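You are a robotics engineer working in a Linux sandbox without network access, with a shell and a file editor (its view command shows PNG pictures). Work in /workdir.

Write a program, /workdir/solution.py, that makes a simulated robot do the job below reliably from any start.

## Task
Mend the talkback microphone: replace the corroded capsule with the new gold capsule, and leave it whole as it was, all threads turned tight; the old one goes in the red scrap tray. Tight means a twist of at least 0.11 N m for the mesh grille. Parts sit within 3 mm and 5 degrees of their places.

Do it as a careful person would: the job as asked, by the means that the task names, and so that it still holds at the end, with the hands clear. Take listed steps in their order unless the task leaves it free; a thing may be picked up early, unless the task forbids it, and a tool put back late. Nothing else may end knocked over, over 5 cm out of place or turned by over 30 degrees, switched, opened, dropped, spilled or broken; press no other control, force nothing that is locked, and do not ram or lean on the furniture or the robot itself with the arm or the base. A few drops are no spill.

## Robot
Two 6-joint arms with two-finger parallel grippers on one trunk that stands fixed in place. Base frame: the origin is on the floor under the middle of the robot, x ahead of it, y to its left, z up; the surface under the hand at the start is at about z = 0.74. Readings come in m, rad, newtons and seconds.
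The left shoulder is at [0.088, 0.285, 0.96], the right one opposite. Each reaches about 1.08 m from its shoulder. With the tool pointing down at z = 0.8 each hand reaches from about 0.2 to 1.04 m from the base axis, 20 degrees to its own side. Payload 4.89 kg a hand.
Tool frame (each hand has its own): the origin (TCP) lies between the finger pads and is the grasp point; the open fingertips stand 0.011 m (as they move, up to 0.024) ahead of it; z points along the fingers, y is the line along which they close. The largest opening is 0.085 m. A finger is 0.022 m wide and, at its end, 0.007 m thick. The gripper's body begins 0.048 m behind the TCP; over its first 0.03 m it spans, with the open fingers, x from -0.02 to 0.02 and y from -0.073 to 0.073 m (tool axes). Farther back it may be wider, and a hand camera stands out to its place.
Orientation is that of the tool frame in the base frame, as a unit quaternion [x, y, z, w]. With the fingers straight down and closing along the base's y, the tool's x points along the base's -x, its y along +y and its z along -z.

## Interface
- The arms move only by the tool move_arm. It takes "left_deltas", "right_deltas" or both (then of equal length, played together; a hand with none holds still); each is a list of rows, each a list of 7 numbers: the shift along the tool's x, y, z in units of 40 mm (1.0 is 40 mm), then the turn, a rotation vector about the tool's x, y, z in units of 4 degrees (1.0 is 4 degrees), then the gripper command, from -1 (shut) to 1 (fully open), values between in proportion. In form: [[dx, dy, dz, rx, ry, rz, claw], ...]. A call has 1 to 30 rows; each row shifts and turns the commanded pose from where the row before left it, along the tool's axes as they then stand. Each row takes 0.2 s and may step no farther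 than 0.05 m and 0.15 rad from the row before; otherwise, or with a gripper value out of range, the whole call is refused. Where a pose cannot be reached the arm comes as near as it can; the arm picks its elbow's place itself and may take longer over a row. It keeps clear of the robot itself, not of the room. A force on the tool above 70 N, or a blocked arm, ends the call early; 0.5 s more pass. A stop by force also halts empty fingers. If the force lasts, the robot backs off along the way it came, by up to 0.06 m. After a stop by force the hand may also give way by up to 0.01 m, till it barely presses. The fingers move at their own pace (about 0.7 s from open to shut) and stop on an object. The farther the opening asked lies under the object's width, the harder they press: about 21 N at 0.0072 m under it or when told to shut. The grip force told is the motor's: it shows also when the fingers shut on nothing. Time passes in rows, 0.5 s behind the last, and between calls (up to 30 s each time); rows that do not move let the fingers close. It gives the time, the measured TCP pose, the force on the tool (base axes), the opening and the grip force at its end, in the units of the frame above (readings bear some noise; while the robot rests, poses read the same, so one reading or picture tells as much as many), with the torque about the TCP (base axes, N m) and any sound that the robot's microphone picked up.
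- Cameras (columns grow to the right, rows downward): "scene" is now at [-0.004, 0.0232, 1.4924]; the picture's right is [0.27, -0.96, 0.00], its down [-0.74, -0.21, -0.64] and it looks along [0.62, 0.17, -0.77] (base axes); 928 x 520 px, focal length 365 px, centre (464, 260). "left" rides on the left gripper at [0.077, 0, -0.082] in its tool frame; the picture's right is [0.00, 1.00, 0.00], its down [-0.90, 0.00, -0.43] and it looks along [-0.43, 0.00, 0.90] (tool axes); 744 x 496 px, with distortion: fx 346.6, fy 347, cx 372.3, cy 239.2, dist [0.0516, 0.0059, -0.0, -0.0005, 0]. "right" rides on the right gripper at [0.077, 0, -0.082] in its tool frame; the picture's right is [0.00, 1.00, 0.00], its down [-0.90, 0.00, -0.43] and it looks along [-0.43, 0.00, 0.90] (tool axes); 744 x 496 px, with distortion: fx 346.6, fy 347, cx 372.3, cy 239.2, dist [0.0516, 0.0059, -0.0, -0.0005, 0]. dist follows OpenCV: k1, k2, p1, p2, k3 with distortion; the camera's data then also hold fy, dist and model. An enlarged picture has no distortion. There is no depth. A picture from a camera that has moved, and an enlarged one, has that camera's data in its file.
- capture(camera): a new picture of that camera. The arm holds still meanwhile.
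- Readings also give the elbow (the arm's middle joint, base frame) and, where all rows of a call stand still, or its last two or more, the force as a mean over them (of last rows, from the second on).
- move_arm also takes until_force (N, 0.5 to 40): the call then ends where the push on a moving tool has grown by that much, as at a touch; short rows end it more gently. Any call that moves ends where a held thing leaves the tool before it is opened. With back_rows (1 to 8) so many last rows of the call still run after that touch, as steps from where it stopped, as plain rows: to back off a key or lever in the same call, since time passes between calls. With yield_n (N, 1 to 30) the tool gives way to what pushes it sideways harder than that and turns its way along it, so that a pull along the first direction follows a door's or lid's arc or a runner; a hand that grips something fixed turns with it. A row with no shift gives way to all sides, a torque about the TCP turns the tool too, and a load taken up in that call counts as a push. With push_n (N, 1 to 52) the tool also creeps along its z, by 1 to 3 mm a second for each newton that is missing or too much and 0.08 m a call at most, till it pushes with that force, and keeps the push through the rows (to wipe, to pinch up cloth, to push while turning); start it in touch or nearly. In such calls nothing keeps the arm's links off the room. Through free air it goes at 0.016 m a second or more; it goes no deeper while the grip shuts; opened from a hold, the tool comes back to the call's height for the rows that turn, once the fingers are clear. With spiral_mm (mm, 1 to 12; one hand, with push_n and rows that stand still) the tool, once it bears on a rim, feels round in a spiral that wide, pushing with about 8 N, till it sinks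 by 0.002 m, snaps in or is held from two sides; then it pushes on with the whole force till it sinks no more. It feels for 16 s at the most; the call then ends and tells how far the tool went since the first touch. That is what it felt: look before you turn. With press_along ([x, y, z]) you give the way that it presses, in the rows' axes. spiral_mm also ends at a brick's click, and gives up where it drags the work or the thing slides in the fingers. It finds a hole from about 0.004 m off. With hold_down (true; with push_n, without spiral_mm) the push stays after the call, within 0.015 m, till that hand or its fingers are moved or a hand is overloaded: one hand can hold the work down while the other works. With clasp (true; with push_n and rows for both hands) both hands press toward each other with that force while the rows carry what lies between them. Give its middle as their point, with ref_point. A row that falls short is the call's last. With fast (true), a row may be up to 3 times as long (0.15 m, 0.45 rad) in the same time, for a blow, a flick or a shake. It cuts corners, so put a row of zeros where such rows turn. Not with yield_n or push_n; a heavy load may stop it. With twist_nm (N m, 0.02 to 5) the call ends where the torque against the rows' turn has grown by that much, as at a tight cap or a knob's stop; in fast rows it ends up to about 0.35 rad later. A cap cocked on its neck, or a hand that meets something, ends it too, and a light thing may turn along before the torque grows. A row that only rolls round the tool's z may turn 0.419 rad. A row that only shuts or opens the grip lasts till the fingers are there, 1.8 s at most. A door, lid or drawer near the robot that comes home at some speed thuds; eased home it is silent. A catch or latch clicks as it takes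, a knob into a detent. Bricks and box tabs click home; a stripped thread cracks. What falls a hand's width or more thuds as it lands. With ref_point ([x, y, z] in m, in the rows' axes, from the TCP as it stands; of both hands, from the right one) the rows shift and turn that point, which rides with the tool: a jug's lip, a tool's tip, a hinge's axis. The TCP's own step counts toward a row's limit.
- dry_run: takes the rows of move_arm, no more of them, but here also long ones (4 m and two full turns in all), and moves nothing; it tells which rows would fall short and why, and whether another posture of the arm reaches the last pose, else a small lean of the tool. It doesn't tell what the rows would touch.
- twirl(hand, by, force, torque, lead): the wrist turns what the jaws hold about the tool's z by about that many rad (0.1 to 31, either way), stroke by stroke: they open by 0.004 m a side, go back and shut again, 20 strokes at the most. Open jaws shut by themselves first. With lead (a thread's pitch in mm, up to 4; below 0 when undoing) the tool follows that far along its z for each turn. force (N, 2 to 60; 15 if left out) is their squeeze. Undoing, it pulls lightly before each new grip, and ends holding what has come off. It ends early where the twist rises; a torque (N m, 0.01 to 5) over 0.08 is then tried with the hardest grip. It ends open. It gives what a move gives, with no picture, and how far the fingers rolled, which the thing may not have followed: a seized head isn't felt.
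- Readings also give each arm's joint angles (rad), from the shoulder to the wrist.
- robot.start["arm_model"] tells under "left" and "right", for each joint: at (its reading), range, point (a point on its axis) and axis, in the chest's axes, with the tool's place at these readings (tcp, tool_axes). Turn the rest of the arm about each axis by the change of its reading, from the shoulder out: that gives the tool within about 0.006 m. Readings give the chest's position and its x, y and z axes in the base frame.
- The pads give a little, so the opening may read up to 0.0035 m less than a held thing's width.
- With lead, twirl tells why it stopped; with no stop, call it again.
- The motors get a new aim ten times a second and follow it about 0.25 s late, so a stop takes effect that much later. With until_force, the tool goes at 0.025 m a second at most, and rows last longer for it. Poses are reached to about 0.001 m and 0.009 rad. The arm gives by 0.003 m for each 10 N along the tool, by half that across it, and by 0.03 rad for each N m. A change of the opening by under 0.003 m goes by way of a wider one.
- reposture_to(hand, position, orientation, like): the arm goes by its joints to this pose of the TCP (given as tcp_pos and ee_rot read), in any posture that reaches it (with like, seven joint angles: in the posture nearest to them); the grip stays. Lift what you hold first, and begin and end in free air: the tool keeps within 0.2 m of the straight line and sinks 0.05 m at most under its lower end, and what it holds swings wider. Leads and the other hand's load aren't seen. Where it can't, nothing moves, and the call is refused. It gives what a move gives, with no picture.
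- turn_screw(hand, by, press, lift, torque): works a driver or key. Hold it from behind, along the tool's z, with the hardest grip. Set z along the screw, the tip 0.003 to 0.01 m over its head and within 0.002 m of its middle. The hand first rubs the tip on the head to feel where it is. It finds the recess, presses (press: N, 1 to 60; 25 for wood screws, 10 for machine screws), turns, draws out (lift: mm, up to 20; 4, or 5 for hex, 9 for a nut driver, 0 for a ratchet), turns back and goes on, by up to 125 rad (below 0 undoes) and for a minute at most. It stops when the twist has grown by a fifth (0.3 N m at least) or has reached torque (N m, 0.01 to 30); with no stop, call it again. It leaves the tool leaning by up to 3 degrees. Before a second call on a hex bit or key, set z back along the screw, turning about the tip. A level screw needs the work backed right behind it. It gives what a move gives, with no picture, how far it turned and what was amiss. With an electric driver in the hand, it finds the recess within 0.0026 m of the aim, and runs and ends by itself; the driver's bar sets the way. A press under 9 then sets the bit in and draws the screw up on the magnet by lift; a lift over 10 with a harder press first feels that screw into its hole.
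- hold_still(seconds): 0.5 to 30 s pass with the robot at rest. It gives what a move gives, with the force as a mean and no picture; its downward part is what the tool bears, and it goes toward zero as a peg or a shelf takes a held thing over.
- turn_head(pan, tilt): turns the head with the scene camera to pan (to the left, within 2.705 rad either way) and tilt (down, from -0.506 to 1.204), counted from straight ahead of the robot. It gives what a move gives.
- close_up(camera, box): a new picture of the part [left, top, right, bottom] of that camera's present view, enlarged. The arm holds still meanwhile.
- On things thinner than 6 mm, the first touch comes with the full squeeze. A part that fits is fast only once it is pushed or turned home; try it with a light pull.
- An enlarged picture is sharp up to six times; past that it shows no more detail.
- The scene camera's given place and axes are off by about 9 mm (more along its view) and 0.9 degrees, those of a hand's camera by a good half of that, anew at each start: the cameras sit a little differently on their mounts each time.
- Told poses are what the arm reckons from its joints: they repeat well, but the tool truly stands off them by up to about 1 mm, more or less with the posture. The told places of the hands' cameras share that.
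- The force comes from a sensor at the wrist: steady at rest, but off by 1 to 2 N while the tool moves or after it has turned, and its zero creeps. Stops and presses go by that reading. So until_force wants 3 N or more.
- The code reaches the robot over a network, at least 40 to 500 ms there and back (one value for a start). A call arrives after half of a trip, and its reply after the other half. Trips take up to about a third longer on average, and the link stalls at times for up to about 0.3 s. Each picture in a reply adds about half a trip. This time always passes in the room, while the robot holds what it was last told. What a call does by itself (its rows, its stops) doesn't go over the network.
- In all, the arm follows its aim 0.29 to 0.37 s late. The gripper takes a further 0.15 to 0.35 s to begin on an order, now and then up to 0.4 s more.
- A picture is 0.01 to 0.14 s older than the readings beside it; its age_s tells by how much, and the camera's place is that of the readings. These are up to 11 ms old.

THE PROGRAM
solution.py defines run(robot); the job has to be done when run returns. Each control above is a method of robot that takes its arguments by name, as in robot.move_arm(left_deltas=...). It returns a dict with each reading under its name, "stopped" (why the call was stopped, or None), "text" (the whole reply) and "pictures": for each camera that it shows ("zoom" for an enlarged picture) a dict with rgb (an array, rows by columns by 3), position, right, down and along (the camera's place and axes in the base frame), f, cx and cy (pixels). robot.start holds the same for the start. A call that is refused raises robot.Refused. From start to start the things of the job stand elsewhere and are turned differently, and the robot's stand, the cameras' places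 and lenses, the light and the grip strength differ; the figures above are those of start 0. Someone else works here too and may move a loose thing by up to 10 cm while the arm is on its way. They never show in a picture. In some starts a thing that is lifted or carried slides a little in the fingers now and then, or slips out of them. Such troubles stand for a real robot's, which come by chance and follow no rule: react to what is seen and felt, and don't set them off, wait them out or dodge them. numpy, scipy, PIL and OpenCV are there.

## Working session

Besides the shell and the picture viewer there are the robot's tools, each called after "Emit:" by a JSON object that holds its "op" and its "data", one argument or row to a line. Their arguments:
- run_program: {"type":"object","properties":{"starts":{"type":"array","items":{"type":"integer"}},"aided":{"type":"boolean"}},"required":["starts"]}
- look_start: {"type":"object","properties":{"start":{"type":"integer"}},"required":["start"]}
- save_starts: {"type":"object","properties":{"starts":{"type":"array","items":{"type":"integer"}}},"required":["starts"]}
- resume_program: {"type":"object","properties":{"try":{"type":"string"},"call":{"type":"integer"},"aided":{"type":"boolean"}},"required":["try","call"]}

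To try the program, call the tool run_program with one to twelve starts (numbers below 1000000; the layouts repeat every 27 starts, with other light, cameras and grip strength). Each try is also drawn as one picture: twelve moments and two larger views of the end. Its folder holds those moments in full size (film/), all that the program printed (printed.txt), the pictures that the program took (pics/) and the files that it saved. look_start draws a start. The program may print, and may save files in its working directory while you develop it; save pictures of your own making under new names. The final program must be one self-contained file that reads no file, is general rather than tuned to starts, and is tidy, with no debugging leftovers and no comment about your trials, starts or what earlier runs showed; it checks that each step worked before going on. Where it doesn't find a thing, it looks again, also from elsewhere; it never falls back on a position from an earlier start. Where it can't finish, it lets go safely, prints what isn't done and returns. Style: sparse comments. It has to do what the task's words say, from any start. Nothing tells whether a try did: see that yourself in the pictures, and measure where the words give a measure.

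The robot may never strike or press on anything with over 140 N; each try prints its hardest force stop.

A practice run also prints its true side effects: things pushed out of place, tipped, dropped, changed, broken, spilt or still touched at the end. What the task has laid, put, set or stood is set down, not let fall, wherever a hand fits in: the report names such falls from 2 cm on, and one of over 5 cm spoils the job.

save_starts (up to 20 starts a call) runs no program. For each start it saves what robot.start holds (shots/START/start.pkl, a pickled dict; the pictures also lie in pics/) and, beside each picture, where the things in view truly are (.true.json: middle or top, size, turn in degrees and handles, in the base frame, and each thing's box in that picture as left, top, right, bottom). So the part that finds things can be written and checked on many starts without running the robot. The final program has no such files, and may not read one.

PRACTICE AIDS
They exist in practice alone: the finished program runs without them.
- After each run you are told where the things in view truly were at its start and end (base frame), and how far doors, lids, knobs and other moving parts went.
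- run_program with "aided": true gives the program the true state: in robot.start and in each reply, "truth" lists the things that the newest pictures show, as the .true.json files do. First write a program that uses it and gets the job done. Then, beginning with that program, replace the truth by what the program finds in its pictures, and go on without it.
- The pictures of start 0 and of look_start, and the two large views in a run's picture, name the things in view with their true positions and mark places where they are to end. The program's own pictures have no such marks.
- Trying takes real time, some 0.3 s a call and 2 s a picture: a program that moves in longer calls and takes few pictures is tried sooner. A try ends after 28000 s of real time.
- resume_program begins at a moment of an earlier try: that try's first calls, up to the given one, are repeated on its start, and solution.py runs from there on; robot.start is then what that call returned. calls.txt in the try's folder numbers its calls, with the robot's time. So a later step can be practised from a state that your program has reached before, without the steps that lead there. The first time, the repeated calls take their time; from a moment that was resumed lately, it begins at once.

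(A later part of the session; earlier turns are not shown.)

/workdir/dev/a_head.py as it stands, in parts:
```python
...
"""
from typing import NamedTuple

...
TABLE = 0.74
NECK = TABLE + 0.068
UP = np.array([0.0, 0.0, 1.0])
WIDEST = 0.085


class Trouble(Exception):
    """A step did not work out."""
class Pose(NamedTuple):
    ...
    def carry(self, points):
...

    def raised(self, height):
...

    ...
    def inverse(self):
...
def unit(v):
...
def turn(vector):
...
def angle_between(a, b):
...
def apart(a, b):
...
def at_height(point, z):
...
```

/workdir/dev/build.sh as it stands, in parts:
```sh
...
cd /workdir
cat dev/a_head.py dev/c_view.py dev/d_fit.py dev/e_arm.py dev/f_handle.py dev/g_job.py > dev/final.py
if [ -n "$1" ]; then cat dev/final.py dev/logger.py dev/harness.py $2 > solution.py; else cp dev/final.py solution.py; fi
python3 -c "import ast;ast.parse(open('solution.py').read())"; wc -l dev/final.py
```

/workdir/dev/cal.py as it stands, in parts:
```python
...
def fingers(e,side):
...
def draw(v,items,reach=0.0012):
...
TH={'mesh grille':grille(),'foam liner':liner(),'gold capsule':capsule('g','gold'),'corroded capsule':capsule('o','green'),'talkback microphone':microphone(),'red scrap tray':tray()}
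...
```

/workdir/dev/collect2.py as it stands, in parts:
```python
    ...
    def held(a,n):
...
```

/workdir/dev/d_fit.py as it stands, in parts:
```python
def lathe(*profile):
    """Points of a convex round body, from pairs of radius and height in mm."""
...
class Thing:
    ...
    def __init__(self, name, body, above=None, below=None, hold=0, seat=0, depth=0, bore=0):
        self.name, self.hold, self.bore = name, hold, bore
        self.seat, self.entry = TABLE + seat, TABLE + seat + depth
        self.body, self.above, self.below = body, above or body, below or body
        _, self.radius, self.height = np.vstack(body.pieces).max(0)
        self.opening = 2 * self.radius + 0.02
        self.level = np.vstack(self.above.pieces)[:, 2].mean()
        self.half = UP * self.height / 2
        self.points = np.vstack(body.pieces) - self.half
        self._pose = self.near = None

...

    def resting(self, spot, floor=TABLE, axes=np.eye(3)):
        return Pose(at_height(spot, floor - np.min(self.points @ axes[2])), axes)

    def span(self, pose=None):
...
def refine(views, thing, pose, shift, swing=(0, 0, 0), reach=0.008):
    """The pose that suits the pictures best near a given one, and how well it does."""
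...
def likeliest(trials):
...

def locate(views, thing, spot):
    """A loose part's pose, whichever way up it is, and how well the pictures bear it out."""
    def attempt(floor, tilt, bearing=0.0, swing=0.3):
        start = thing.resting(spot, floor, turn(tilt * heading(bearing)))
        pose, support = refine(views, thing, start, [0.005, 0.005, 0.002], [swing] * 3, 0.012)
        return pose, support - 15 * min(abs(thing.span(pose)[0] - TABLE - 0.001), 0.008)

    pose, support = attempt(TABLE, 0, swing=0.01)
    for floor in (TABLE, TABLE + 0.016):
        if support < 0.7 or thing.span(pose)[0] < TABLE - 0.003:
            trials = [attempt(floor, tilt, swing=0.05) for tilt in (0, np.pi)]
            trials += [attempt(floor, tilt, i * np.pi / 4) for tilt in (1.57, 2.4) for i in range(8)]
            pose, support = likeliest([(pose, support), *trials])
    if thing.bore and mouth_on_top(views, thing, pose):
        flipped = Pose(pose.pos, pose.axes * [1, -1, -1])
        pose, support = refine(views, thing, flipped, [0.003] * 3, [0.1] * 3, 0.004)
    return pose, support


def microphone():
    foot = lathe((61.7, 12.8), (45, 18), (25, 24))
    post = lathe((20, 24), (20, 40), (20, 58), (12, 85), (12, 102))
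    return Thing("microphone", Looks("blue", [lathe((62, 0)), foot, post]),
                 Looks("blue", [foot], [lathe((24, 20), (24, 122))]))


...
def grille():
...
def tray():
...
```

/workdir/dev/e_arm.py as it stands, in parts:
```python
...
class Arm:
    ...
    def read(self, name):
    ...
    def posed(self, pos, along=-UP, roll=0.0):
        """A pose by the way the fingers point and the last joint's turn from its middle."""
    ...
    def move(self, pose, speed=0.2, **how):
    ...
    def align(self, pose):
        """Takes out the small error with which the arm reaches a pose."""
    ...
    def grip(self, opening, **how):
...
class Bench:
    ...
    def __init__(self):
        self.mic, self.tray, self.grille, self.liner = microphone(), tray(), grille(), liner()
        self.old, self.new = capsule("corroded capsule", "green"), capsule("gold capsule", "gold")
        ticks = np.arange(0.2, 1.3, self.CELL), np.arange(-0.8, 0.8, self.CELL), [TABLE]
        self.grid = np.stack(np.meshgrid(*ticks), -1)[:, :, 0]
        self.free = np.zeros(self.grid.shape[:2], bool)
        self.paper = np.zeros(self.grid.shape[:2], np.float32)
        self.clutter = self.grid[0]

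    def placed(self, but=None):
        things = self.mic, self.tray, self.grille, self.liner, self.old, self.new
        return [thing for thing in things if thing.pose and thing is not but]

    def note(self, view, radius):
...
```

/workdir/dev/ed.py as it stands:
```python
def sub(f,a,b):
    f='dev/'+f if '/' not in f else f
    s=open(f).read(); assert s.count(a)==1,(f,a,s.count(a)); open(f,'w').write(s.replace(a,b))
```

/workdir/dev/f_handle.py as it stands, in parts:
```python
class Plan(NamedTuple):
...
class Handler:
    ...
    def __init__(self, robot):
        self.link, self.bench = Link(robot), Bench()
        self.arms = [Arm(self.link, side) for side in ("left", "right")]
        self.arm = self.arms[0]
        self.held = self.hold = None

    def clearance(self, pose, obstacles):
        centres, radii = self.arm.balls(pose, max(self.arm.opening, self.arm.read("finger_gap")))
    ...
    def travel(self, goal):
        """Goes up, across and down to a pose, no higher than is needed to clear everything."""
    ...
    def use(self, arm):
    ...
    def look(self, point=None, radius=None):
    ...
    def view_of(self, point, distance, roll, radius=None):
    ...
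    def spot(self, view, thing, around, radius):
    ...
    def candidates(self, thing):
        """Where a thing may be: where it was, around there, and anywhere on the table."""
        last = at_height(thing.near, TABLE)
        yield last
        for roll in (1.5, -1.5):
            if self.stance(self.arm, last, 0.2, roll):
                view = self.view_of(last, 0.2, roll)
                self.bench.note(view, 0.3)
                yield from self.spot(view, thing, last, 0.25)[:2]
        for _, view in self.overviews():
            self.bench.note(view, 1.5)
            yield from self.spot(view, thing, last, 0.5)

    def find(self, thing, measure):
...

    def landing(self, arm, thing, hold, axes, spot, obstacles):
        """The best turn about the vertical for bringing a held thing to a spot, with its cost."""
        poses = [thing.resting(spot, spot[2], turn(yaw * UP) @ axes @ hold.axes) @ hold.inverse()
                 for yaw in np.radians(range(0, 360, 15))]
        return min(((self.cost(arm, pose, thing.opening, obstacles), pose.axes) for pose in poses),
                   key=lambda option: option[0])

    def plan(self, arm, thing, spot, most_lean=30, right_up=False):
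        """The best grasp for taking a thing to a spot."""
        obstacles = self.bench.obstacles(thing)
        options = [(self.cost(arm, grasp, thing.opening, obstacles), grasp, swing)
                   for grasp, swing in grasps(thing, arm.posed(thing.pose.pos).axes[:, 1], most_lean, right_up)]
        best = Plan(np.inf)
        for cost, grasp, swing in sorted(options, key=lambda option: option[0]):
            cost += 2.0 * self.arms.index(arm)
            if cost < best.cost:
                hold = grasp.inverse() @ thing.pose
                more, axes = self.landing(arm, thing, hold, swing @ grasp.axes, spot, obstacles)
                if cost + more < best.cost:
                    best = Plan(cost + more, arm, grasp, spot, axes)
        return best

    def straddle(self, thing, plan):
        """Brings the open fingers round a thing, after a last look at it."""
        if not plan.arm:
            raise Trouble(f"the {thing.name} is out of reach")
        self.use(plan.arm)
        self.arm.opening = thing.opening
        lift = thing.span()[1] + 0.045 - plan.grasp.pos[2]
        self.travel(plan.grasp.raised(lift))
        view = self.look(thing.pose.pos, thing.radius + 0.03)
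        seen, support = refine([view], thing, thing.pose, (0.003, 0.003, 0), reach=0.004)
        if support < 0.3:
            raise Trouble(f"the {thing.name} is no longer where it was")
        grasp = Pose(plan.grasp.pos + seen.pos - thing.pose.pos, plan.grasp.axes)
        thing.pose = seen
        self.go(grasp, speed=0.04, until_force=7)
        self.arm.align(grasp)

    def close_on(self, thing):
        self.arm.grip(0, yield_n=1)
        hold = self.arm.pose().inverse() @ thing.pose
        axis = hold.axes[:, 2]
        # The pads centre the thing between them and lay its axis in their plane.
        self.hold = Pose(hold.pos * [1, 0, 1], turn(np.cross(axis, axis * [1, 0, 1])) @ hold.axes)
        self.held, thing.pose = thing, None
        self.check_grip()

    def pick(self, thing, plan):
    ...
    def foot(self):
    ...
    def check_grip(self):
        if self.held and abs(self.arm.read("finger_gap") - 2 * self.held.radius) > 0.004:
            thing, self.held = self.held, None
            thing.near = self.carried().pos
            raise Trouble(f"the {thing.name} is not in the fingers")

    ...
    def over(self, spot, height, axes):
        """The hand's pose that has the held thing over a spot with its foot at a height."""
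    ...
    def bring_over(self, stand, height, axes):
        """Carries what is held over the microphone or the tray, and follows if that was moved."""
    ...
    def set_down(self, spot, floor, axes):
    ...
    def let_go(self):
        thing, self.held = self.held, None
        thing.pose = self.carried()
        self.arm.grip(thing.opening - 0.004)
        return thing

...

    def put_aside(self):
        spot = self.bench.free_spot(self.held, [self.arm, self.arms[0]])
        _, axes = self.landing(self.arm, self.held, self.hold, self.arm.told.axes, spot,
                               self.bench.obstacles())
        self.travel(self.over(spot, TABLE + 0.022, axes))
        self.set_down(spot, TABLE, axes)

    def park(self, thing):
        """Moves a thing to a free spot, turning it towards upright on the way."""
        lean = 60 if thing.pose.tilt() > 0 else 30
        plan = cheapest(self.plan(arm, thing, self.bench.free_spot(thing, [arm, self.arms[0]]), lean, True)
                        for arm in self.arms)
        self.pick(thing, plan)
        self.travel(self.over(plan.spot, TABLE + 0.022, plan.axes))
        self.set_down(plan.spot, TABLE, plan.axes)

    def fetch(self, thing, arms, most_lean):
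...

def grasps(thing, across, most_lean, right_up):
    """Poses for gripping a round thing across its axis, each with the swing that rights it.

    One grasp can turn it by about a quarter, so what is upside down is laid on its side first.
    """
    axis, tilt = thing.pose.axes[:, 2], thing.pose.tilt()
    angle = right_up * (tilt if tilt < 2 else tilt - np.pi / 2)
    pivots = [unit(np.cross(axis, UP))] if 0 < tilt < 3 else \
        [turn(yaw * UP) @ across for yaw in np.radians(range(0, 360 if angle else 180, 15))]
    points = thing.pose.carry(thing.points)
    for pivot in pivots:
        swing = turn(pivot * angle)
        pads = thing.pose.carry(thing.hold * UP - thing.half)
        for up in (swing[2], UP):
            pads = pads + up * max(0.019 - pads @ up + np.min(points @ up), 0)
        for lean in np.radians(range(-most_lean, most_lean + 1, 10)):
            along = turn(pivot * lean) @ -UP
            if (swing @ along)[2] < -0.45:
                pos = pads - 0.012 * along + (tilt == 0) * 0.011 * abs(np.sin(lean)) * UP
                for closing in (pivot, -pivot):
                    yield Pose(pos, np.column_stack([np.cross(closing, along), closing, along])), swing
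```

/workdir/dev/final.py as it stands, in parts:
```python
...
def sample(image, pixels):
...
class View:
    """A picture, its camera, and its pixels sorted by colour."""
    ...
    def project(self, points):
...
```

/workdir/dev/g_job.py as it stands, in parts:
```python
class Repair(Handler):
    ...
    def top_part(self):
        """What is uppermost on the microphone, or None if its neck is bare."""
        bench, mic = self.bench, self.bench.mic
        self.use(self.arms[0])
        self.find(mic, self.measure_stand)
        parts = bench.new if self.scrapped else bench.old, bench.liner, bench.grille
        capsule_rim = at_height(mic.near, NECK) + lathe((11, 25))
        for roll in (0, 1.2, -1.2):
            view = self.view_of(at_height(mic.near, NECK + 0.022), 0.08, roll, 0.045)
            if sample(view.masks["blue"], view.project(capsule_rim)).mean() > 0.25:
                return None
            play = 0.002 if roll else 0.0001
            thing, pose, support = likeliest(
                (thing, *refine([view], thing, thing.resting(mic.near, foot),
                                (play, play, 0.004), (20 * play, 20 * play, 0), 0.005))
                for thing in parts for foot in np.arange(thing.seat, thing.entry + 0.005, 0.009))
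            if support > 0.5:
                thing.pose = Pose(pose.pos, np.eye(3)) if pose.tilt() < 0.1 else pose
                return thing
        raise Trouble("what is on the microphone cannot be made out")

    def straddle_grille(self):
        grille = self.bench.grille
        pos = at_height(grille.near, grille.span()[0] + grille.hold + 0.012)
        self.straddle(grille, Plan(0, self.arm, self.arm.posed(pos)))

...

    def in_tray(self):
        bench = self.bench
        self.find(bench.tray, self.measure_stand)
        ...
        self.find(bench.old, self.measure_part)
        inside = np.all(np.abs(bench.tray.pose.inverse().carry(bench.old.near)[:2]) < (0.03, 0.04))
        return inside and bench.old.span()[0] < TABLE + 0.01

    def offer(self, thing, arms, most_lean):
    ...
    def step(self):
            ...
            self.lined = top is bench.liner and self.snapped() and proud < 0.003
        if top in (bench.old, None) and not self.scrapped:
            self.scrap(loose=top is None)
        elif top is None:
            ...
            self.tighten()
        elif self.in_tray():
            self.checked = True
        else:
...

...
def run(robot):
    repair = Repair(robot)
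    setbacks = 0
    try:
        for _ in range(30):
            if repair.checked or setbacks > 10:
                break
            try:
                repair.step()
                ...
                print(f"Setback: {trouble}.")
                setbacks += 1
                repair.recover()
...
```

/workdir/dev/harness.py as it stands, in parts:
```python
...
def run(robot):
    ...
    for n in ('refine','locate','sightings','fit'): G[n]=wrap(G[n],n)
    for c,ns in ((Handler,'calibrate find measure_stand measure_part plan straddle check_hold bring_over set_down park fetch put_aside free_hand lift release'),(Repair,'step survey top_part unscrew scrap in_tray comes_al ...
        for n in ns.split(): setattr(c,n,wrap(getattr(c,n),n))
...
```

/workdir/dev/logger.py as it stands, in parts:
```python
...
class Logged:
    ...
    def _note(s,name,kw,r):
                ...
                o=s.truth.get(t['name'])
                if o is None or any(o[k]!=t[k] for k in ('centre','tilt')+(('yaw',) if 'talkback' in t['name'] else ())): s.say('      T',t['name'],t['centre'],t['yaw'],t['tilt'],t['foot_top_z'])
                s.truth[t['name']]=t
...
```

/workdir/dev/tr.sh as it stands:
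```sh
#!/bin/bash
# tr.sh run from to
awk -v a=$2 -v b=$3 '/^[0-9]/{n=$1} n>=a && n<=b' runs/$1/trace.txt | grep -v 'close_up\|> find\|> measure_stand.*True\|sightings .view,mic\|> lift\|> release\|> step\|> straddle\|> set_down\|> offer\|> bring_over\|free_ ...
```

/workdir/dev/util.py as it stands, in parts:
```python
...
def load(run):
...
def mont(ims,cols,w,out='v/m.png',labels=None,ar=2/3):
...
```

View /workdir/v/m.png

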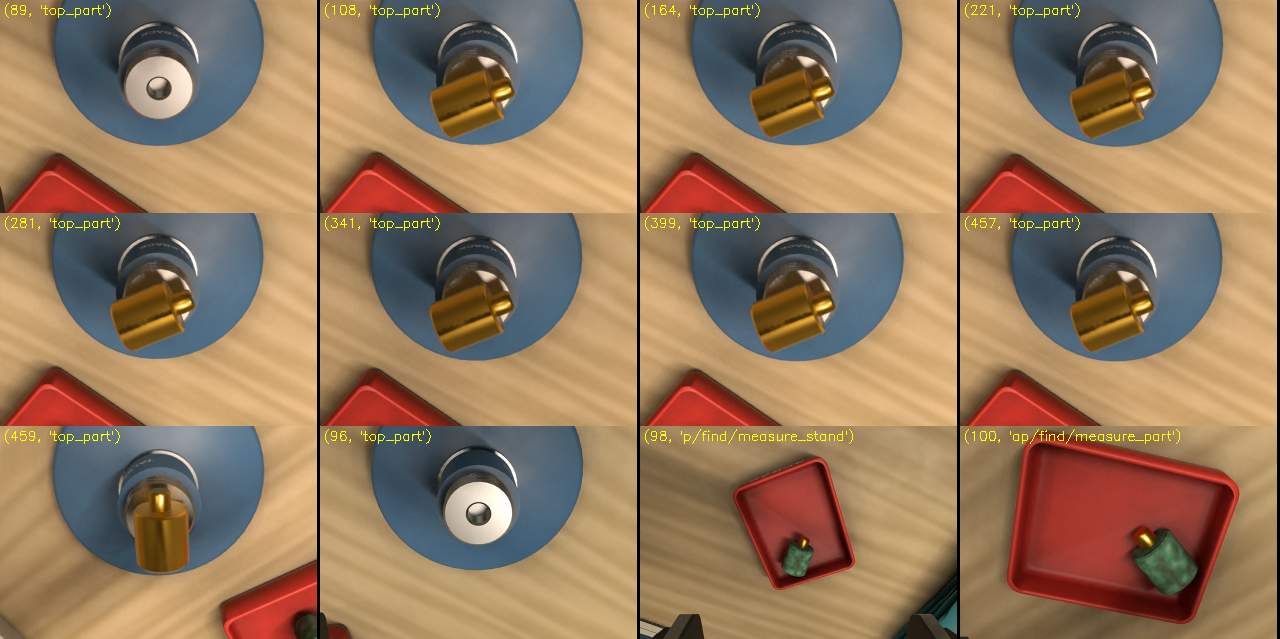

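```bash
cd /workdir && cp -r dev dev_bak_022 && python3 - <<'E'
import sys; sys.path.insert(0,'dev')
from ed import sub

# ---- things: width depends on how they are gripped
sub('d_fit.py','''        self.opening = 2 * self.radius + 0.02
''','')
sub('d_fit.py','''    def resting(self, spot''','''    def width(self, hold):
        """Its size between the pads, given its pose in the hand."""
        return self.height if abs(hold.axes[1, 2]) > 0.7 else 2 * self.radius

    def resting(self, spot''')
sub('a_head.py','''WIDEST = 0.085
''','''WIDEST = 0.085
FINGER_ROOM = 0.02
''')

# ---- locate on any level
sub('d_fit.py','def locate(views, thing, spot):','def locate(views, thing, spot, ground=TABLE):')
sub('d_fit.py','abs(thing.span(pose)[0] - TABLE - 0.001)','abs(thing.span(pose)[0] - ground - 0.001)')
sub('d_fit.py','''    pose, support = attempt(TABLE, 0, swing=0.01)
    for floor in (TABLE, TABLE + 0.016):
        if support < 0.7 or thing.span(pose)[0] < TABLE - 0.003:''','''    pose, support = attempt(ground, 0, swing=0.01)
    for floor in (ground, ground + 0.016):
        if support < 0.7 or thing.span(pose)[0] < ground - 0.003:''')

sub('e_arm.py','''        ticks = np.arange(0.2''','''        self.parts = self.grille, self.liner, self.old, self.new
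        ticks = np.arange(0.2''')
sub('e_arm.py','''        things = self.mic, self.tray, self.grille, self.liner, self.old, self.new
        return [thing for thing in things if thing.pose and thing is not but]
''','''        return [thing for thing in (self.mic, self.tray, *self.parts) if thing.pose and thing is not but]

    def lost(self):
        return [thing for thing in self.parts if thing.near is not None and not thing.pose]

    def in_tray(self, thing):
        inside = np.all(np.abs(self.tray.pose.inverse().carry(thing.near)[:2]) < (0.03, 0.04))
        return inside and thing.span()[0] < TABLE + 0.01
''')

f='f_handle.py'
sub(f,'''        self.held = self.hold = None
''','''        self.held = self.hold = None
        self.blocked_grasps = []
''')
sub(f,'''        last = at_height(thing.near, TABLE)
''','''        last = at_height(self.bench.mic.near if thing.near is None else thing.near, TABLE)
''')
s=open('dev/'+f).read()
a=s.index('    def landing('); b=s.index('    def close_on(')
s=s[:a]+'''    def landing(self, arm, thing, hold, axes, spot, obstacles):
        """The best turn about the vertical for bringing a held thing to a spot, with its cost.

        What stays on its side is laid with its top to the arm, so that it can be stood up next.
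        """
        options = []
        for yaw in np.radians(range(0, 360, 15)):
            rest = thing.resting(spot, spot[2], turn(yaw * UP) @ axes @ hold.axes)
            pose = rest @ hold.inverse()
            cost = self.cost(arm, pose, thing.width(hold) + FINGER_ROOM, obstacles)
            if 1 < rest.tilt() < 2:
                cost += angle_between(rest.axes[:, 2], unit(at_height(arm.base - spot, 0)))
            options.append((cost, pose.axes))
        return min(options, key=lambda option: option[0])

    def plan(self, arm, thing, spot, most_lean=30, right_up=False):
        """The best grasp for taking a thing to a spot."""
        obstacles, options = self.bench.obstacles(thing), []
        for grasp, swing in grasps(thing, arm.posed(thing.pose.pos).axes[:, 1], most_lean, right_up):
            hold = grasp.inverse() @ thing.pose
            cost = self.cost(arm, grasp, thing.width(hold) + FINGER_ROOM, obstacles)
            cost += 2 * self.arms.index(arm) + abs(hold.axes[1, 2])
            cost += 6 * right_up * angle_between(swing @ thing.pose.axes[:, 2], UP)
            cost += 15 * sum(apart(other.pos, grasp.pos) < 0.025 and abs(other.axes[:, 1] @ grasp.axes[:, 1]) > 0.8
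                             for other in self.blocked_grasps)
            options.append((cost, grasp, swing, hold))
        best = Plan(np.inf)
        for cost, grasp, swing, hold in sorted(options, key=lambda option: option[0]):
            if cost < best.cost:
                more, axes = self.landing(arm, thing, hold, swing @ grasp.axes, spot, obstacles)
                if cost + more < best.cost:
                    best = Plan(cost + more, arm, grasp, spot, axes)
        return best

    def straddle(self, thing, plan):
        """Brings the open fingers round a thing, after a last look at it."""
        if not plan.arm:
            raise Trouble(f"the {thing.name} is out of reach")
        self.use(plan.arm)
        self.arm.opening = thing.width(plan.grasp.inverse() @ thing.pose) + FINGER_ROOM
        lift = thing.span()[1] + 0.045 - plan.grasp.pos[2]
        self.travel(plan.grasp.raised(lift))
        view = self.look(thing.pose.pos, thing.radius + 0.03)
        seen, support = refine([view], thing, thing.pose, (0.003, 0.003, 0), reach=0.004)
        if support < 0.3:
            raise Trouble(f"the {thing.name} is no longer where it was")
        grasp = Pose(plan.grasp.pos + seen.pos - thing.pose.pos, plan.grasp.axes)
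        thing.pose = seen
        if not self.arm.move(grasp, speed=0.04, until_force=7):
            self.blocked_grasps.append(grasp)
            raise Trouble(f"the fingers do not get round the {thing.name}")
        self.arm.align(grasp)

'''+s[b:]
open('dev/'+f,'w').write(s)
sub(f,'''abs(self.arm.read("finger_gap") - 2 * self.held.radius) > 0.004''','''abs(self.arm.read("finger_gap") - self.held.width(self.hold)) > 0.004''')
sub(f,'''        self.arm.grip(thing.opening - 0.004)''','''        self.arm.grip(thing.width(self.hold) + 0.8 * FINGER_ROOM)''')
sub(f,'''        self.travel(self.over(spot, TABLE + 0.022, axes))
        self.set_down(spot, TABLE, axes)
''','''        self.put_on_table(spot, axes)
''')
sub(f,'''        self.travel(self.over(plan.spot, TABLE + 0.022, plan.axes))
        self.set_down(plan.spot, TABLE, plan.axes)
''','''        self.put_on_table(plan.spot, plan.axes)
''')
sub(f,'''    def put_aside(self):''','''    def put_on_table(self, spot, axes):
        self.travel(self.over(spot, np.clip(self.foot(), TABLE + 0.022, TABLE + 0.065), axes))
        self.set_down(spot, TABLE, axes)

    def put_aside(self):''')
s=open('dev/'+f).read()
a=s.index('def grasps(')
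s=s[:a]+'''def grasps(thing, across, most_lean, right_up):
    """Poses for gripping a round thing, each with the swing that it is then given.

    One grasp can turn it by about a quarter, so what is upside down is laid on its side first.
    """
    axis, tilt = thing.pose.axes[:, 2], thing.pose.tilt()
    righting = right_up * (tilt if tilt < 2 else tilt - np.pi / 2)
    pivots = [unit(np.cross(axis, UP))] if 0 < tilt < 3 else \\
        [turn(yaw * UP) @ across for yaw in np.radians(range(0, 360 if righting else 180, 15))]
    waist = thing.pose.carry(thing.hold * UP - thing.half)
    ways = [(pivot, angle, waist) for pivot in pivots for angle in {righting, 0}]
    if abs(axis[2]) < 0.2:
        ways.append((unit(at_height(axis, 0)), 0, thing.pose.pos))
    points = thing.pose.carry(thing.points)
    for pivot, angle, pads in ways:
        swing = turn(pivot * angle)
        for up in (swing[2], UP):
            pads = pads + up * max(0.019 - pads @ up + np.min(points @ up), 0)
        for lean in np.radians(range(-most_lean, most_lean + 1, 10)):
            along = turn(pivot * lean) @ -UP
            if (swing @ along)[2] < -0.45:
                pos = pads - 0.012 * along + (tilt == 0) * 0.011 * abs(np.sin(lean)) * UP
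                for closing in (pivot, -pivot):
                    yield Pose(pos, np.column_stack([np.cross(closing, along), closing, along])), swing
'''
open('dev/'+f,'w').write(s)
E
grep -n "opening" dev/[d-g]_*.py; grep -h "> plan" runs/022_start{6,7,19,20,21,23}/trace.txt runs/021_start*/trace.txt | grep "60,True" | cut -c1-220 | head -50
```

```text
dev/e_arm.py:32:        self.opening, self.mount = WIDEST, np.zeros(6)
dev/e_arm.py:72:    def balls(self, pose, opening):
dev/e_arm.py:74:        half = opening / 2
dev/e_arm.py:117:        claw = 2 * np.clip(self.opening / WIDEST, 0, 1) - 1
dev/e_arm.py:149:    def grip(self, opening, **how):
dev/e_arm.py:150:        self.opening = opening
dev/e_arm.py:160:        self.told, self.opening = self.pose(), float(self.read("finger_gap"))
dev/f_handle.py:21:        centres, radii = self.arm.balls(pose, max(self.arm.opening, self.arm.read("finger_gap")))
dev/f_handle.py:78:            self.arm.opening = WIDEST
dev/f_handle.py:180:    def cost(self, arm, pose, opening, obstacles):
dev/f_handle.py:184:        centres, radii = arm.balls(pose, opening)
dev/f_handle.py:229:        self.arm.opening = thing.width(plan.grasp.inverse() @ thing.pose) + FINGER_ROOM
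dev/f_handle.py:379:            if self.arm.opening == 0:
dev/g_job.py:198:        arm.grip(grille.opening)
         > plan [,left,gold capsule,[0.79 0.25 0.74],60,True] -> Plan(2.87,left,P([ 0.6745 -0.1491  0.7693],140.0),roll -0.05,[0.79 0.25 0.74])  cpu0.0
         > plan [,right,gold capsule,[0.53 0.2  0.74],60,True] -> Plan(4.95,right,P([ 0.6745 -0.1491  0.7693],140.0),roll 0.81,[0.53 0.2  0.74])  cpu0.0
           > plan [,left,foam liner,[0.54 0.17 0.74],60,True] -> Plan(2.87,left,P([ 0.6811 -0.0768  0.7697],140.0),roll -1.87,[0.54 0.17 0.74])  cpu0.1
           > plan [,right,foam liner,[0.54 0.17 0.74],60,True] -> Plan(4.87,right,P([ 0.6811 -0.0768  0.7697],140.0),roll -0.85,[0.54 0.17 0.74])  cpu0.0
         > plan [,left,gold capsule,[0.78 0.22 0.74],60,True] -> Plan(2.82,left,P([0.5551 0.0995 0.7681],130.0),roll 0.12,[0.78 0.22 0.74])  cpu0.7
         > plan [,right,gold capsule,[0.54 0.08 0.74],60,True] -> Plan(4.82,right,P([0.5301 0.0998 0.7696],140.0),roll 0.0,[0.54 0.08 0.74])  cpu0.8
         > plan [,left,gold capsule,[0.78 0.22 0.74],60,True] -> Plan(inf,None,None,roll None,None)  cpu0.0
         > plan [,right,gold capsule,[0.54 0.08 0.74],60,True] -> Plan(inf,None,None,roll None,None)  cpu0.0
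         > plan [,left,gold capsule,[0.78 0.22 0.74],60,True] -> Plan(inf,None,None,roll None,None)  cpu0.0
         > plan [,right,gold capsule,[0.54 0.08 0.74],60,True] -> Plan(inf,None,None,roll None,None)  cpu0.0
         > plan [,left,gold capsule,[0.78 0.22 0.74],60,True] -> Plan(inf,None,None,roll None,None)  cpu0.0
         > plan [,right,gold capsule,[0.54 0.08 0.74],60,True] -> Plan(inf,None,None,roll None,None)  cpu0.0
         > plan [,left,gold capsule,[0.78 0.22 0.74],60,True] -> Plan(inf,None,None,roll None,None)  cpu0.0
         > plan [,right,gold capsule,[0.54 0.08 0.74],60,True] -> Plan(inf,None,None,roll None,None)  cpu0.0
         > plan [,left,gold capsule,[0.78 0.22 0.74],60,True] -> Plan(inf,None,None,roll None,None)  cpu0.0
         > plan [,right,gold capsule,[0.54 0.08 0.74],60,True] -> Plan(inf,None,None,roll None,None)  cpu0.0
         > plan [,left,gold capsule,[0.78 0.22 0.74],60,True] -> Plan(inf,None,None,roll None,None)  cpu0.0
         > plan [,right,gold capsule,[0.54 0.08 0.74],60,True] -> Plan(inf,None,None,roll None,None)  cpu0.0
         > plan [,left,gold capsule,[0.78 0.22 0.74],60,True] -> Plan(inf,None,None,roll None,None)  cpu0.0
         > plan [,right,gold capsule,[0.54 0.08 0.74],60,True] -> Plan(inf,None,None,roll None,None)  cpu0.0
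           > plan [,left,mesh grille,[0.76 0.23 0.74],60,True] -> Plan(17.44,left,P([0.6409 0.2617 0.7706],140.0),roll -2.9,[0.76 0.23 0.74])  cpu0.0
           > plan [,right,mesh grille,[0.53 0.05 0.74],60,True] -> Plan(7.90,right,P([0.6409 0.2617 0.7706],140.0),roll -2.1,[0.53 0.05 0.74])  cpu0.0
```

```bash
cd /workdir && python3 - <<'E'
import sys; sys.path.insert(0,'dev')
from ed import sub
f='g_job.py'
sub(f,'arm.grip(grille.opening)','arm.grip(2 * grille.radius + FINGER_ROOM)')
s=open('dev/'+f).read()
a=s.index('        capsule_rim = at_height'); b=s.index('    def straddle_grille')
s=s[:a]+'''        views = []
        for roll in (0, 1.2, -1.2):
            views.append(self.view_of(at_height(mic.near, NECK + 0.022), 0.08, roll, 0.045))
            if neck_is_bare(views[-1], mic):
                return None
            play = 0.002 if roll else 0.0001
            trials = [(thing, *refine(views, thing, thing.resting(mic.near, foot),
                                      (play, play, 0.004), (20 * play, 20 * play, 0), 0.005))
                      for thing in parts for foot in np.arange(thing.seat, thing.entry + 0.005, 0.009)]
            if roll:
                trials += [(thing, *locate(views, thing, mic.near, thing.entry)) for thing in parts]
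            thing, pose, support = likeliest(trials)
            if support > 0.5:
                thing.pose = Pose(pose.pos, np.eye(3)) if pose.tilt() < 0.1 else pose
                return thing
        raise Trouble("what is on the microphone cannot be made out")

'''+s[b:]
open('dev/'+f,'w').write(s)
sub('d_fit.py','''def microphone():''','''def neck_is_bare(view, mic):
    """Whether the blue foot shows where a capsule would hide it, and nothing lies on the neck."""
    def share(colour, *ring):
        return sample(view.masks[colour], view.project(at_height(mic.near, NECK) + lathe(ring))).mean()

    return share("blue", 11, 25) > 0.25 and share("gold", 8, 12) + share("green", 8, 12) < 0.25


def microphone():''')
sub(f,'''        if not plan.arm:
            self.park(bench.old)
            return
        self.pick(bench.old, plan)
        self.bring_over(bench.tray, floor + 0.045, plan.axes)
        self.set_down(bench.tray.near, floor, plan.axes)
        self.scrapped = self.in_tray()
''','''        if bench.in_tray(bench.old) and plan.cost > 5:
            self.scrapped = True
        elif not plan.arm:
            self.park(bench.old)
        else:
            self.pick(bench.old, plan)
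            self.bring_over(bench.tray, floor + 0.045, plan.axes)
            self.set_down(bench.tray.near, floor, plan.axes)
            self.scrapped = self.seen_in_tray()
''')
sub(f,'    def in_tray(self):','    def seen_in_tray(self):')
sub(f,'''        inside = np.all(np.abs(bench.tray.pose.inverse().carry(bench.old.near)[:2]) < (0.03, 0.04))
        return inside and bench.old.span()[0] < TABLE + 0.01
''','''        return bench.in_tray(bench.old)
''')
sub(f,'elif self.in_tray():','elif self.seen_in_tray():')
sub(f,'''        if top in (bench.old, None) and not self.scrapped:
''','''        if bench.lost():
            self.find(bench.lost()[0], self.measure_part)
        elif top in (bench.old, None) and not self.scrapped:
''')
sub(f,'''    setbacks = 0
    try:
        for _ in range(30):
            if repair.checked or setbacks > 10:
                break
''','''    setbacks = Counter()
    try:
        for _ in range(70):
            if repair.checked or max(setbacks.values(), default=0) > 6:
                break
''')
sub(f,'setbacks += 1','setbacks[str(trouble)] += 1')
sub('a_head.py','from typing import NamedTuple','from collections import Counter\nfrom typing import NamedTuple')
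sub('harness.py','scrap in_tray','scrap seen_in_tray')
E
bash dev/build.sh dev; cat dev/t_top.py; cat dev/cal.py | head -40
```

```text
1325 dev/final.py
exec(open('dev/cal.py').read())
import re
ims=[];lab=[]
for r in sorted(glob.glob(sys.argv[1])):
    L=load(r); tr=open(r+'/trace.txt').read()
    m=np.array(re.findall(r'mount \[([^\]]*)\]',tr)[0].split(),float)/1000
    side=re.search(r'calibrate move_arm \S+ (\w+)',tr)[1]
    out=[]; y=None
    for e in L:
        if 'talkback microphone' in e['truth'] and e['truth']['talkback microphone']['yaw']!=y: y=e['truth']['talkback microphone']['yaw']; out.append(f"[{e['n']} {e['tag'][:10]} {y}]") if e['n'] else 0
        if e['tag']!='top_part': continue
        mic=np.array(re.findall(r'refine \[microphone.*-> \[P\(\[([^\]]*)',tr[:tr.index(f"\n{e['n']} top_part")])[-1].split(),float)
        v=View(e['pic'],m,fingers(e,side)); roll=abs(e['read'][side+'_joint angles'][6])>0.5
        play=0.002 if roll else 0.0001
        res=[]
        for k in ('neck','corroded capsule','gold capsule','foam liner','mesh grille'):
            t=TH[k]; res.append((k,*likeliest(refine([v],t,t.resting(mic,f),(play,play,.004),(20*play,20*play,0),.005) for f in np.arange(t.seat,t.entry+.005,.009))))
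        res.sort(key=lambda x:-x[2]); out.append(f'{res[0][0][:4]} {res[0][2]:.2f}/{res[1][0][:2]} {res[1][2]:.2f}')
        if res[0][2]<0.72 or res[0][2]-res[1][2]<0.25:
            k=res[0] if res[0][2]>0.5 else [x for x in res if x[0][0]=='g'][0]
            ims.append(draw(v,[(TH[k[0]],k[1])])); lab.append(r[-7:]+' '+out[-1])
    print(r,*out,sep=' | ')
mont(ims[:16],4,480,labels=lab)
import sys,time; sys.path.insert(0,'dev')
from util import *
for f in ('a_head','c_view','d_fit'): exec(open(f'dev/{f}.py').read())
def tool(e,side): return Pose(np.array(e['read'][side+'_tcp_pos']),Rotation.from_quat(e['read'][side+'_ee_rot']).as_matrix())
def fingers(e,side):
    P=tool(e,side); g=e['read'][side+'_finger_gap']*500; tip=26-13*(g/42.5)**2.5
    return [P.carry(b*[1,s,1]) for s in (-1,1) for b in (box((-13,13),(g-1,g+11),(-20,tip)),np.vstack([box((-16,16),(g+2,g+22),[tip-25]),box((-22,22),(g,75),[-50])]))]
def draw(v,items,reach=0.0012):
    im=v.picture['rgb'].copy()
    for c in v.hidden: cv2.polylines(im,[cv2.convexHull(np.float32(v.project(c))).astype(int)],True,(0,255,255))
    for t,m in items:
        pts,px,n,cl=edges(v,t,m,reach)
        for p in v.project(m.carry(pts)): cv2.circle(im,tuple(np.round(p).astype(int)),2,(0,255,0),-1)
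        for p,c in zip(px,cl): cv2.circle(im,tuple(np.round(p).astype(int)),1,(255,0,int(255*(1-c))),-1)
        a,b=v.project(m.carry(np.array([0*UP,t.half]))).astype(int); cv2.arrowedLine(im,tuple(a),tuple(b),(255,255,255),2)
    return im
TH={'mesh grille':grille(),'foam liner':liner(),'gold capsule':capsule('g','gold'),'corroded capsule':capsule('o','green'),'talkback microphone':microphone(),'red scrap tray':tray()}
M=pickle.load(open('dev/mounts.pkl','rb'))
```

```bash
cd /workdir && cat > dev/t_top.py <<'E'
exec(open('dev/cal.py').read())
import re
from collections import defaultdict
R=defaultdict(list)
for r in sorted(sum((glob.glob(a) for a in sys.argv[1:]),[])):
    L=load(r); tr=open(r+'/trace.txt').read()
    m=np.array(re.findall(r'mount \[([^\]]*)\]',tr)[0].split(),float)/1000
    side=re.search(r'calibrate move_arm \S+ (\w+)',tr)[1]
    for e in L:
        if e['tag']!='top_part': continue
        mic=np.array(re.findall(r'refine \[microphone.*-> \[P\(\[([^\]]*)',tr[:tr.index(f"\n{e['n']} top_part")])[-1].split(),float)
        v=View(e['pic'],m,fingers(e,side))
        on=[t for k,t in e['truth'].items() if k in TH and 'talk' not in k and apart(t['centre'],mic)<0.02]
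        top=max(on,key=lambda t:t['foot_top_z'][1]) if on else None
        key=(top['name']+(' lying' if top['tilt']>30 else '')) if top else 'bare'
        sh=lambda c,*ring: sample(v.masks[c],v.project(at_height(mic,NECK)+lathe(ring))).mean()
        R[key].append((sh('blue',11,25),sh('gold',8,12)+sh('green',8,12)))
        if abs(e['read'][side+'_joint angles'][6])>0.5: print('second view',r,e['n'],key)
for k,v in R.items(): v=np.array(v); print(k,len(v),v.min(0),v.max(0))
E
python3 dev/t_top.py 'runs/018*' 'runs/021*' 'runs/022*'
```

```text
second view runs/018_start11 122 gold capsule
second view runs/018_start11 124 gold capsule
second view runs/021_start2 104 bare
second view runs/021_start22 114 gold capsule
second view runs/021_start22 154 gold capsule
second view runs/021_start22 198 gold capsule
second view runs/022_start18 459 gold capsule lying
mesh grille 67 [0. 0.] [0. 0.]
foam liner 55 [0. 1.] [0. 1.]
corroded capsule 25 [0.     0.9191] [0. 1.]
bare 49 [0.4991 0.    ] [0.5658 0.    ]
gold capsule 42 [0.    0.101] [0.     0.6915]
gold capsule lying 8 [0.     0.9819] [0.2756 1.    ]
```

```bash
cd /workdir && R=1 W=200 dev/tr.sh 018_start11 118 125; R=1 W=200 dev/tr.sh 021_start22 110 115;  cat > dev/t_top2.py <<'E'
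exec(open('dev/cal.py').read())
import re
ims=[];lab=[]
for r,ns in (('018_start11',(120,122,124)),('021_start22',(112,114)),('021_start22',(152,154)),('021_start22',(196,198)),('022_start18',(457,459))):
    r='runs/'+r
    L=load(r); tr=open(r+'/trace.txt').read()
    m=np.array(re.findall(r'mount \[([^\]]*)\]',tr)[0].split(),float)/1000
    side=re.search(r'calibrate move_arm \S+ (\w+)',tr)[1]
    views=[]
    for e in L:
        if e['n'] not in ns: continue
        mic=np.array(re.findall(r'refine \[microphone.*-> \[P\(\[([^\]]*)',tr[:tr.index(f"\n{e['n']} top_part")])[-1].split(),float)
        views.append(View(e['pic'],m,fingers(e,side))); roll=len(views)>1
        play=0.002 if roll else 0.0001
        parts=[TH[k] for k in ('gold capsule','foam liner','mesh grille')]
        t0=time.time()
        trials=[(thing,*refine(views,thing,thing.resting(mic,foot),(play,play,0.004),(20*play,20*play,0),0.005)) for thing in parts for foot in np.arange(thing.seat,thing.entry+0.005,0.009)]
        a=likeliest(trials)
        more=[(thing,*locate(views,thing,mic,thing.entry)) for thing in parts] if roll else []
        print(r,e['n'],[(t.name[:4],p.pos,round(np.degrees(p.tilt())),round(s,2)) for t,p,s in [a]+more],e['truth']['gold capsule']['centre'],round(time.time()-t0,1))
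        b=likeliest([a]+more); ims.append(draw(views[-1],[b[:2]])); lab.append(f'{r[-7:]} {b[2]:.2f}')
mont(ims,4,400,labels=lab)
E
python3 dev/t_top2.py
```

```text
118 top_part/find/measure_stand move_arm 251.4 right [0.691, -0.2796, 0.9098] q6 0.002 F [0.0, -0.3, -0.5] Tz -0.02 gap 0.0851 0.1  
 > refine [microphone,P([ 0.6878 -0.2812  0.791 ],0.0)] -> [P([ 0.691  -0.2798  0.791 ],0.0),0.9805]  ERR microphone [-1.   0.2 17. ] tilt 0.0/0
 > refine [gold capsule,P([ 0.691  -0.2798  0.817 ],0.0)] -> [P([ 0.691  -0.2799  0.8139],0.0),0.4027]  ERR gold capsule [-1.   0.1 -3.1] tilt 0.0/0
 > refine [gold capsule,P([ 0.691  -0.2798  0.826 ],0.0)] -> [P([ 0.691  -0.2799  0.8139],0.0),0.4078]  ERR gold capsule [-1.   0.1 -3.1] tilt 0.0/0
121 top_part move_arm 256.0 right [0.6911, -0.2796, 0.91] q6 1.199 F [3.8, -1.8, 2.9] Tz -0.03 gap 0.0851 0.0  
 > refine [bare neck,P([ 0.691  -0.2798  0.808 ],0.0)] -> [P([ 0.6894 -0.2759  0.8122],4.6),0.4772] 
 > refine [gold capsule,P([ 0.691  -0.2798  0.817 ],0.0)] -> [P([ 0.6886 -0.2739  0.8265],9.0),0.5377]  ERR gold capsule [-3.4  6.1  9.5] tilt 9.0/0
 > refine [gold capsule,P([ 0.691  -0.2798  0.826 ],0.0)] -> [P([ 0.6885 -0.2736  0.8273],8.3),0.5360]  ERR gold capsule [-3.5  6.4 10.3] tilt 8.3/0
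123 top_part move_arm 262.9 right [0.691, -0.2804, 0.91] q6 -1.206 F [-3.7, 2.2, -4.5] Tz -0.01 gap 0.0851 0.1  
 > refine [gold capsule,P([ 0.691  -0.2798  0.817 ],0.0)] -> [P([ 0.6912 -0.2794  0.8165],1.4),0.6632]  ERR gold capsule [-0.8  0.6 -0.5] tilt 1.4/0
 > refine [gold capsule,P([ 0.691  -0.2798  0.826 ],0.0)] -> [P([ 0.6912 -0.2795  0.8167],1.1),0.6594]  ERR gold capsule [-0.8  0.5 -0.3] tilt 1.1/0
 > top_part [] -> gold capsule 
125 fit_liner/offer/fetch/find/measure_part move_arm 270.1 right [0.5506, -0.2002, 0.8708] q6 1.004 F [2.6, -1.7, 2.1] Tz 0.01 gap 0.0851 0.1  
110 top_part/find/measure_stand move_arm 213.2 right [0.6901, -0.285, 0.9096] q6 0.0 F [-0.1, 0.0, -0.5] Tz -0.02 gap 0.0853 0.0  
 > refine [microphone,P([ 0.689  -0.2863  0.791 ],0.0)] -> [P([ 0.6903 -0.285   0.791 ],0.0),0.9940]  ERR microphone [-0.7  1.  17. ] tilt 0.0/0
113 top_part move_arm 217.1 right [0.6901, -0.2849, 0.9097] q6 1.203 F [1.1, -0.6, -0.5] Tz 0.08 gap 0.0853 0.1  
 > refine [bare neck,P([ 0.6903 -0.285   0.808 ],0.0)] -> [P([ 0.6881 -0.2804  0.8152],5.5),0.4978] 
 > refine [gold capsule,P([ 0.6903 -0.285   0.817 ],0.0)] -> [P([ 0.6904 -0.2855  0.8164],1.3),0.6588]  ERR gold capsule [-0.6  0.5 -0.6] tilt 1.3/0
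 > refine [gold capsule,P([ 0.6903 -0.285   0.826 ],0.0)] -> [P([ 0.6903 -0.2853  0.8168],1.2),0.6498]  ERR gold capsule [-0.7  0.7 -0.2] tilt 1.2/0
 > top_part [] -> gold capsule 
115 fit_liner/offer/fetch/find/measure_part move_arm 219.7 right [0.8105, -0.1801, 0.8701] q6 0.997 F [0.8, -1.0, 0.0] Tz 0.03 gap 0.0853 0.0  
runs/018_start11 120 [('g', array([ 0.691 , -0.2799,  0.8139]), 0, np.float64(0.4))] [0.692, -0.28, 0.817] 0.2
runs/018_start11 122 [('g', array([ 0.6878, -0.2806,  0.8174]), 12, np.float64(0.41)), ('g', array([ 0.6913, -0.2815,  0.8309]), 150, np.float64(0.51)), ('foam', array([ 0.6918, -0.2847,  0.8542]), 22, np.float64(0.17)), ('mesh', array([ 0.6834, -0.2731,  0.8751]), 136, np.float64(0.11))] [0.692, -0.28, 0.817] 5.9
runs/018_start11 124 [('g', array([ 0.691 , -0.2802,  0.8181]), 1, np.float64(0.55)), ('g', array([ 0.692 , -0.2819,  0.8297]), 150, np.float64(0.47)), ('foam', array([ 0.6901, -0.2836,  0.8581]), 31, np.float64(0.16)), ('mesh', array([ 0.6851, -0.2898,  0.8734]), 125, np.float64(0.08))] [0.692, -0.28, 0.817] 8.3
runs/021_start22 112 [('g', array([ 0.6903, -0.285 ,  0.8138]), 0, np.float64(0.35))] [0.691, -0.286, 0.817] 0.2
runs/021_start22 114 [('g', array([ 0.6897, -0.2847,  0.8178]), 3, np.float64(0.5)), ('g', array([ 0.6912, -0.2861,  0.8305]), 154, np.float64(0.63)), ('foam', array([ 0.6938, -0.2862,  0.8523]), 2, np.float64(0.16)), ('mesh', array([ 0.6867, -0.2799,  0.8741]), 128, np.float64(0.09))] [0.691, -0.286, 0.817] 6.1
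runs/021_start22 152 [('g', array([ 0.6901, -0.285 ,  0.814 ]), 0, np.float64(0.34))] [0.691, -0.286, 0.817] 0.2
runs/021_start22 154 [('g', array([ 0.6902, -0.2848,  0.817 ]), 1, np.float64(0.5)), ('g', array([ 0.6912, -0.2859,  0.8303]), 154, np.float64(0.65)), ('foam', array([ 0.6884, -0.2904,  0.85  ]), 22, np.float64(0.19)), ('mesh', array([ 0.6823, -0.2808,  0.872 ]), 0, np.float64(0.08))] [0.691, -0.286, 0.817] 6.3
runs/021_start22 196 [('g', array([ 0.6902, -0.285 ,  0.8138]), 0, np.float64(0.34))] [0.691, -0.286, 0.817] 0.3
runs/021_start22 198 [('g', array([ 0.6899, -0.2849,  0.8173]), 2, np.float64(0.49)), ('g', array([ 0.6913, -0.2862,  0.83  ]), 154, np.float64(0.64)), ('foam', array([ 0.6953, -0.2794,  0.8572]), 22, np.float64(0.14)), ('mesh', array([ 0.6858, -0.2824,  0.8728]), 0, np.float64(0.07))] [0.691, -0.286, 0.817] 6.2
runs/022_start18 457 [('g', array([0.8037, 0.1157, 0.8094]), 0, np.float64(0.25))] [0.804, 0.114, 0.82] 0.2
runs/022_start18 459 [('g', array([0.8048, 0.1114, 0.8181]), 7, np.float64(0.44)), ('g', array([0.8041, 0.1147, 0.822 ]), 91, np.float64(0.76)), ('foam', array([0.7975, 0.1188, 0.8536]), 19, np.float64(0.22)), ('mesh', array([0.799 , 0.1141, 0.8734]), 180, np.float64(0.13))] [0.804, 0.114, 0.82] 5.3
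```

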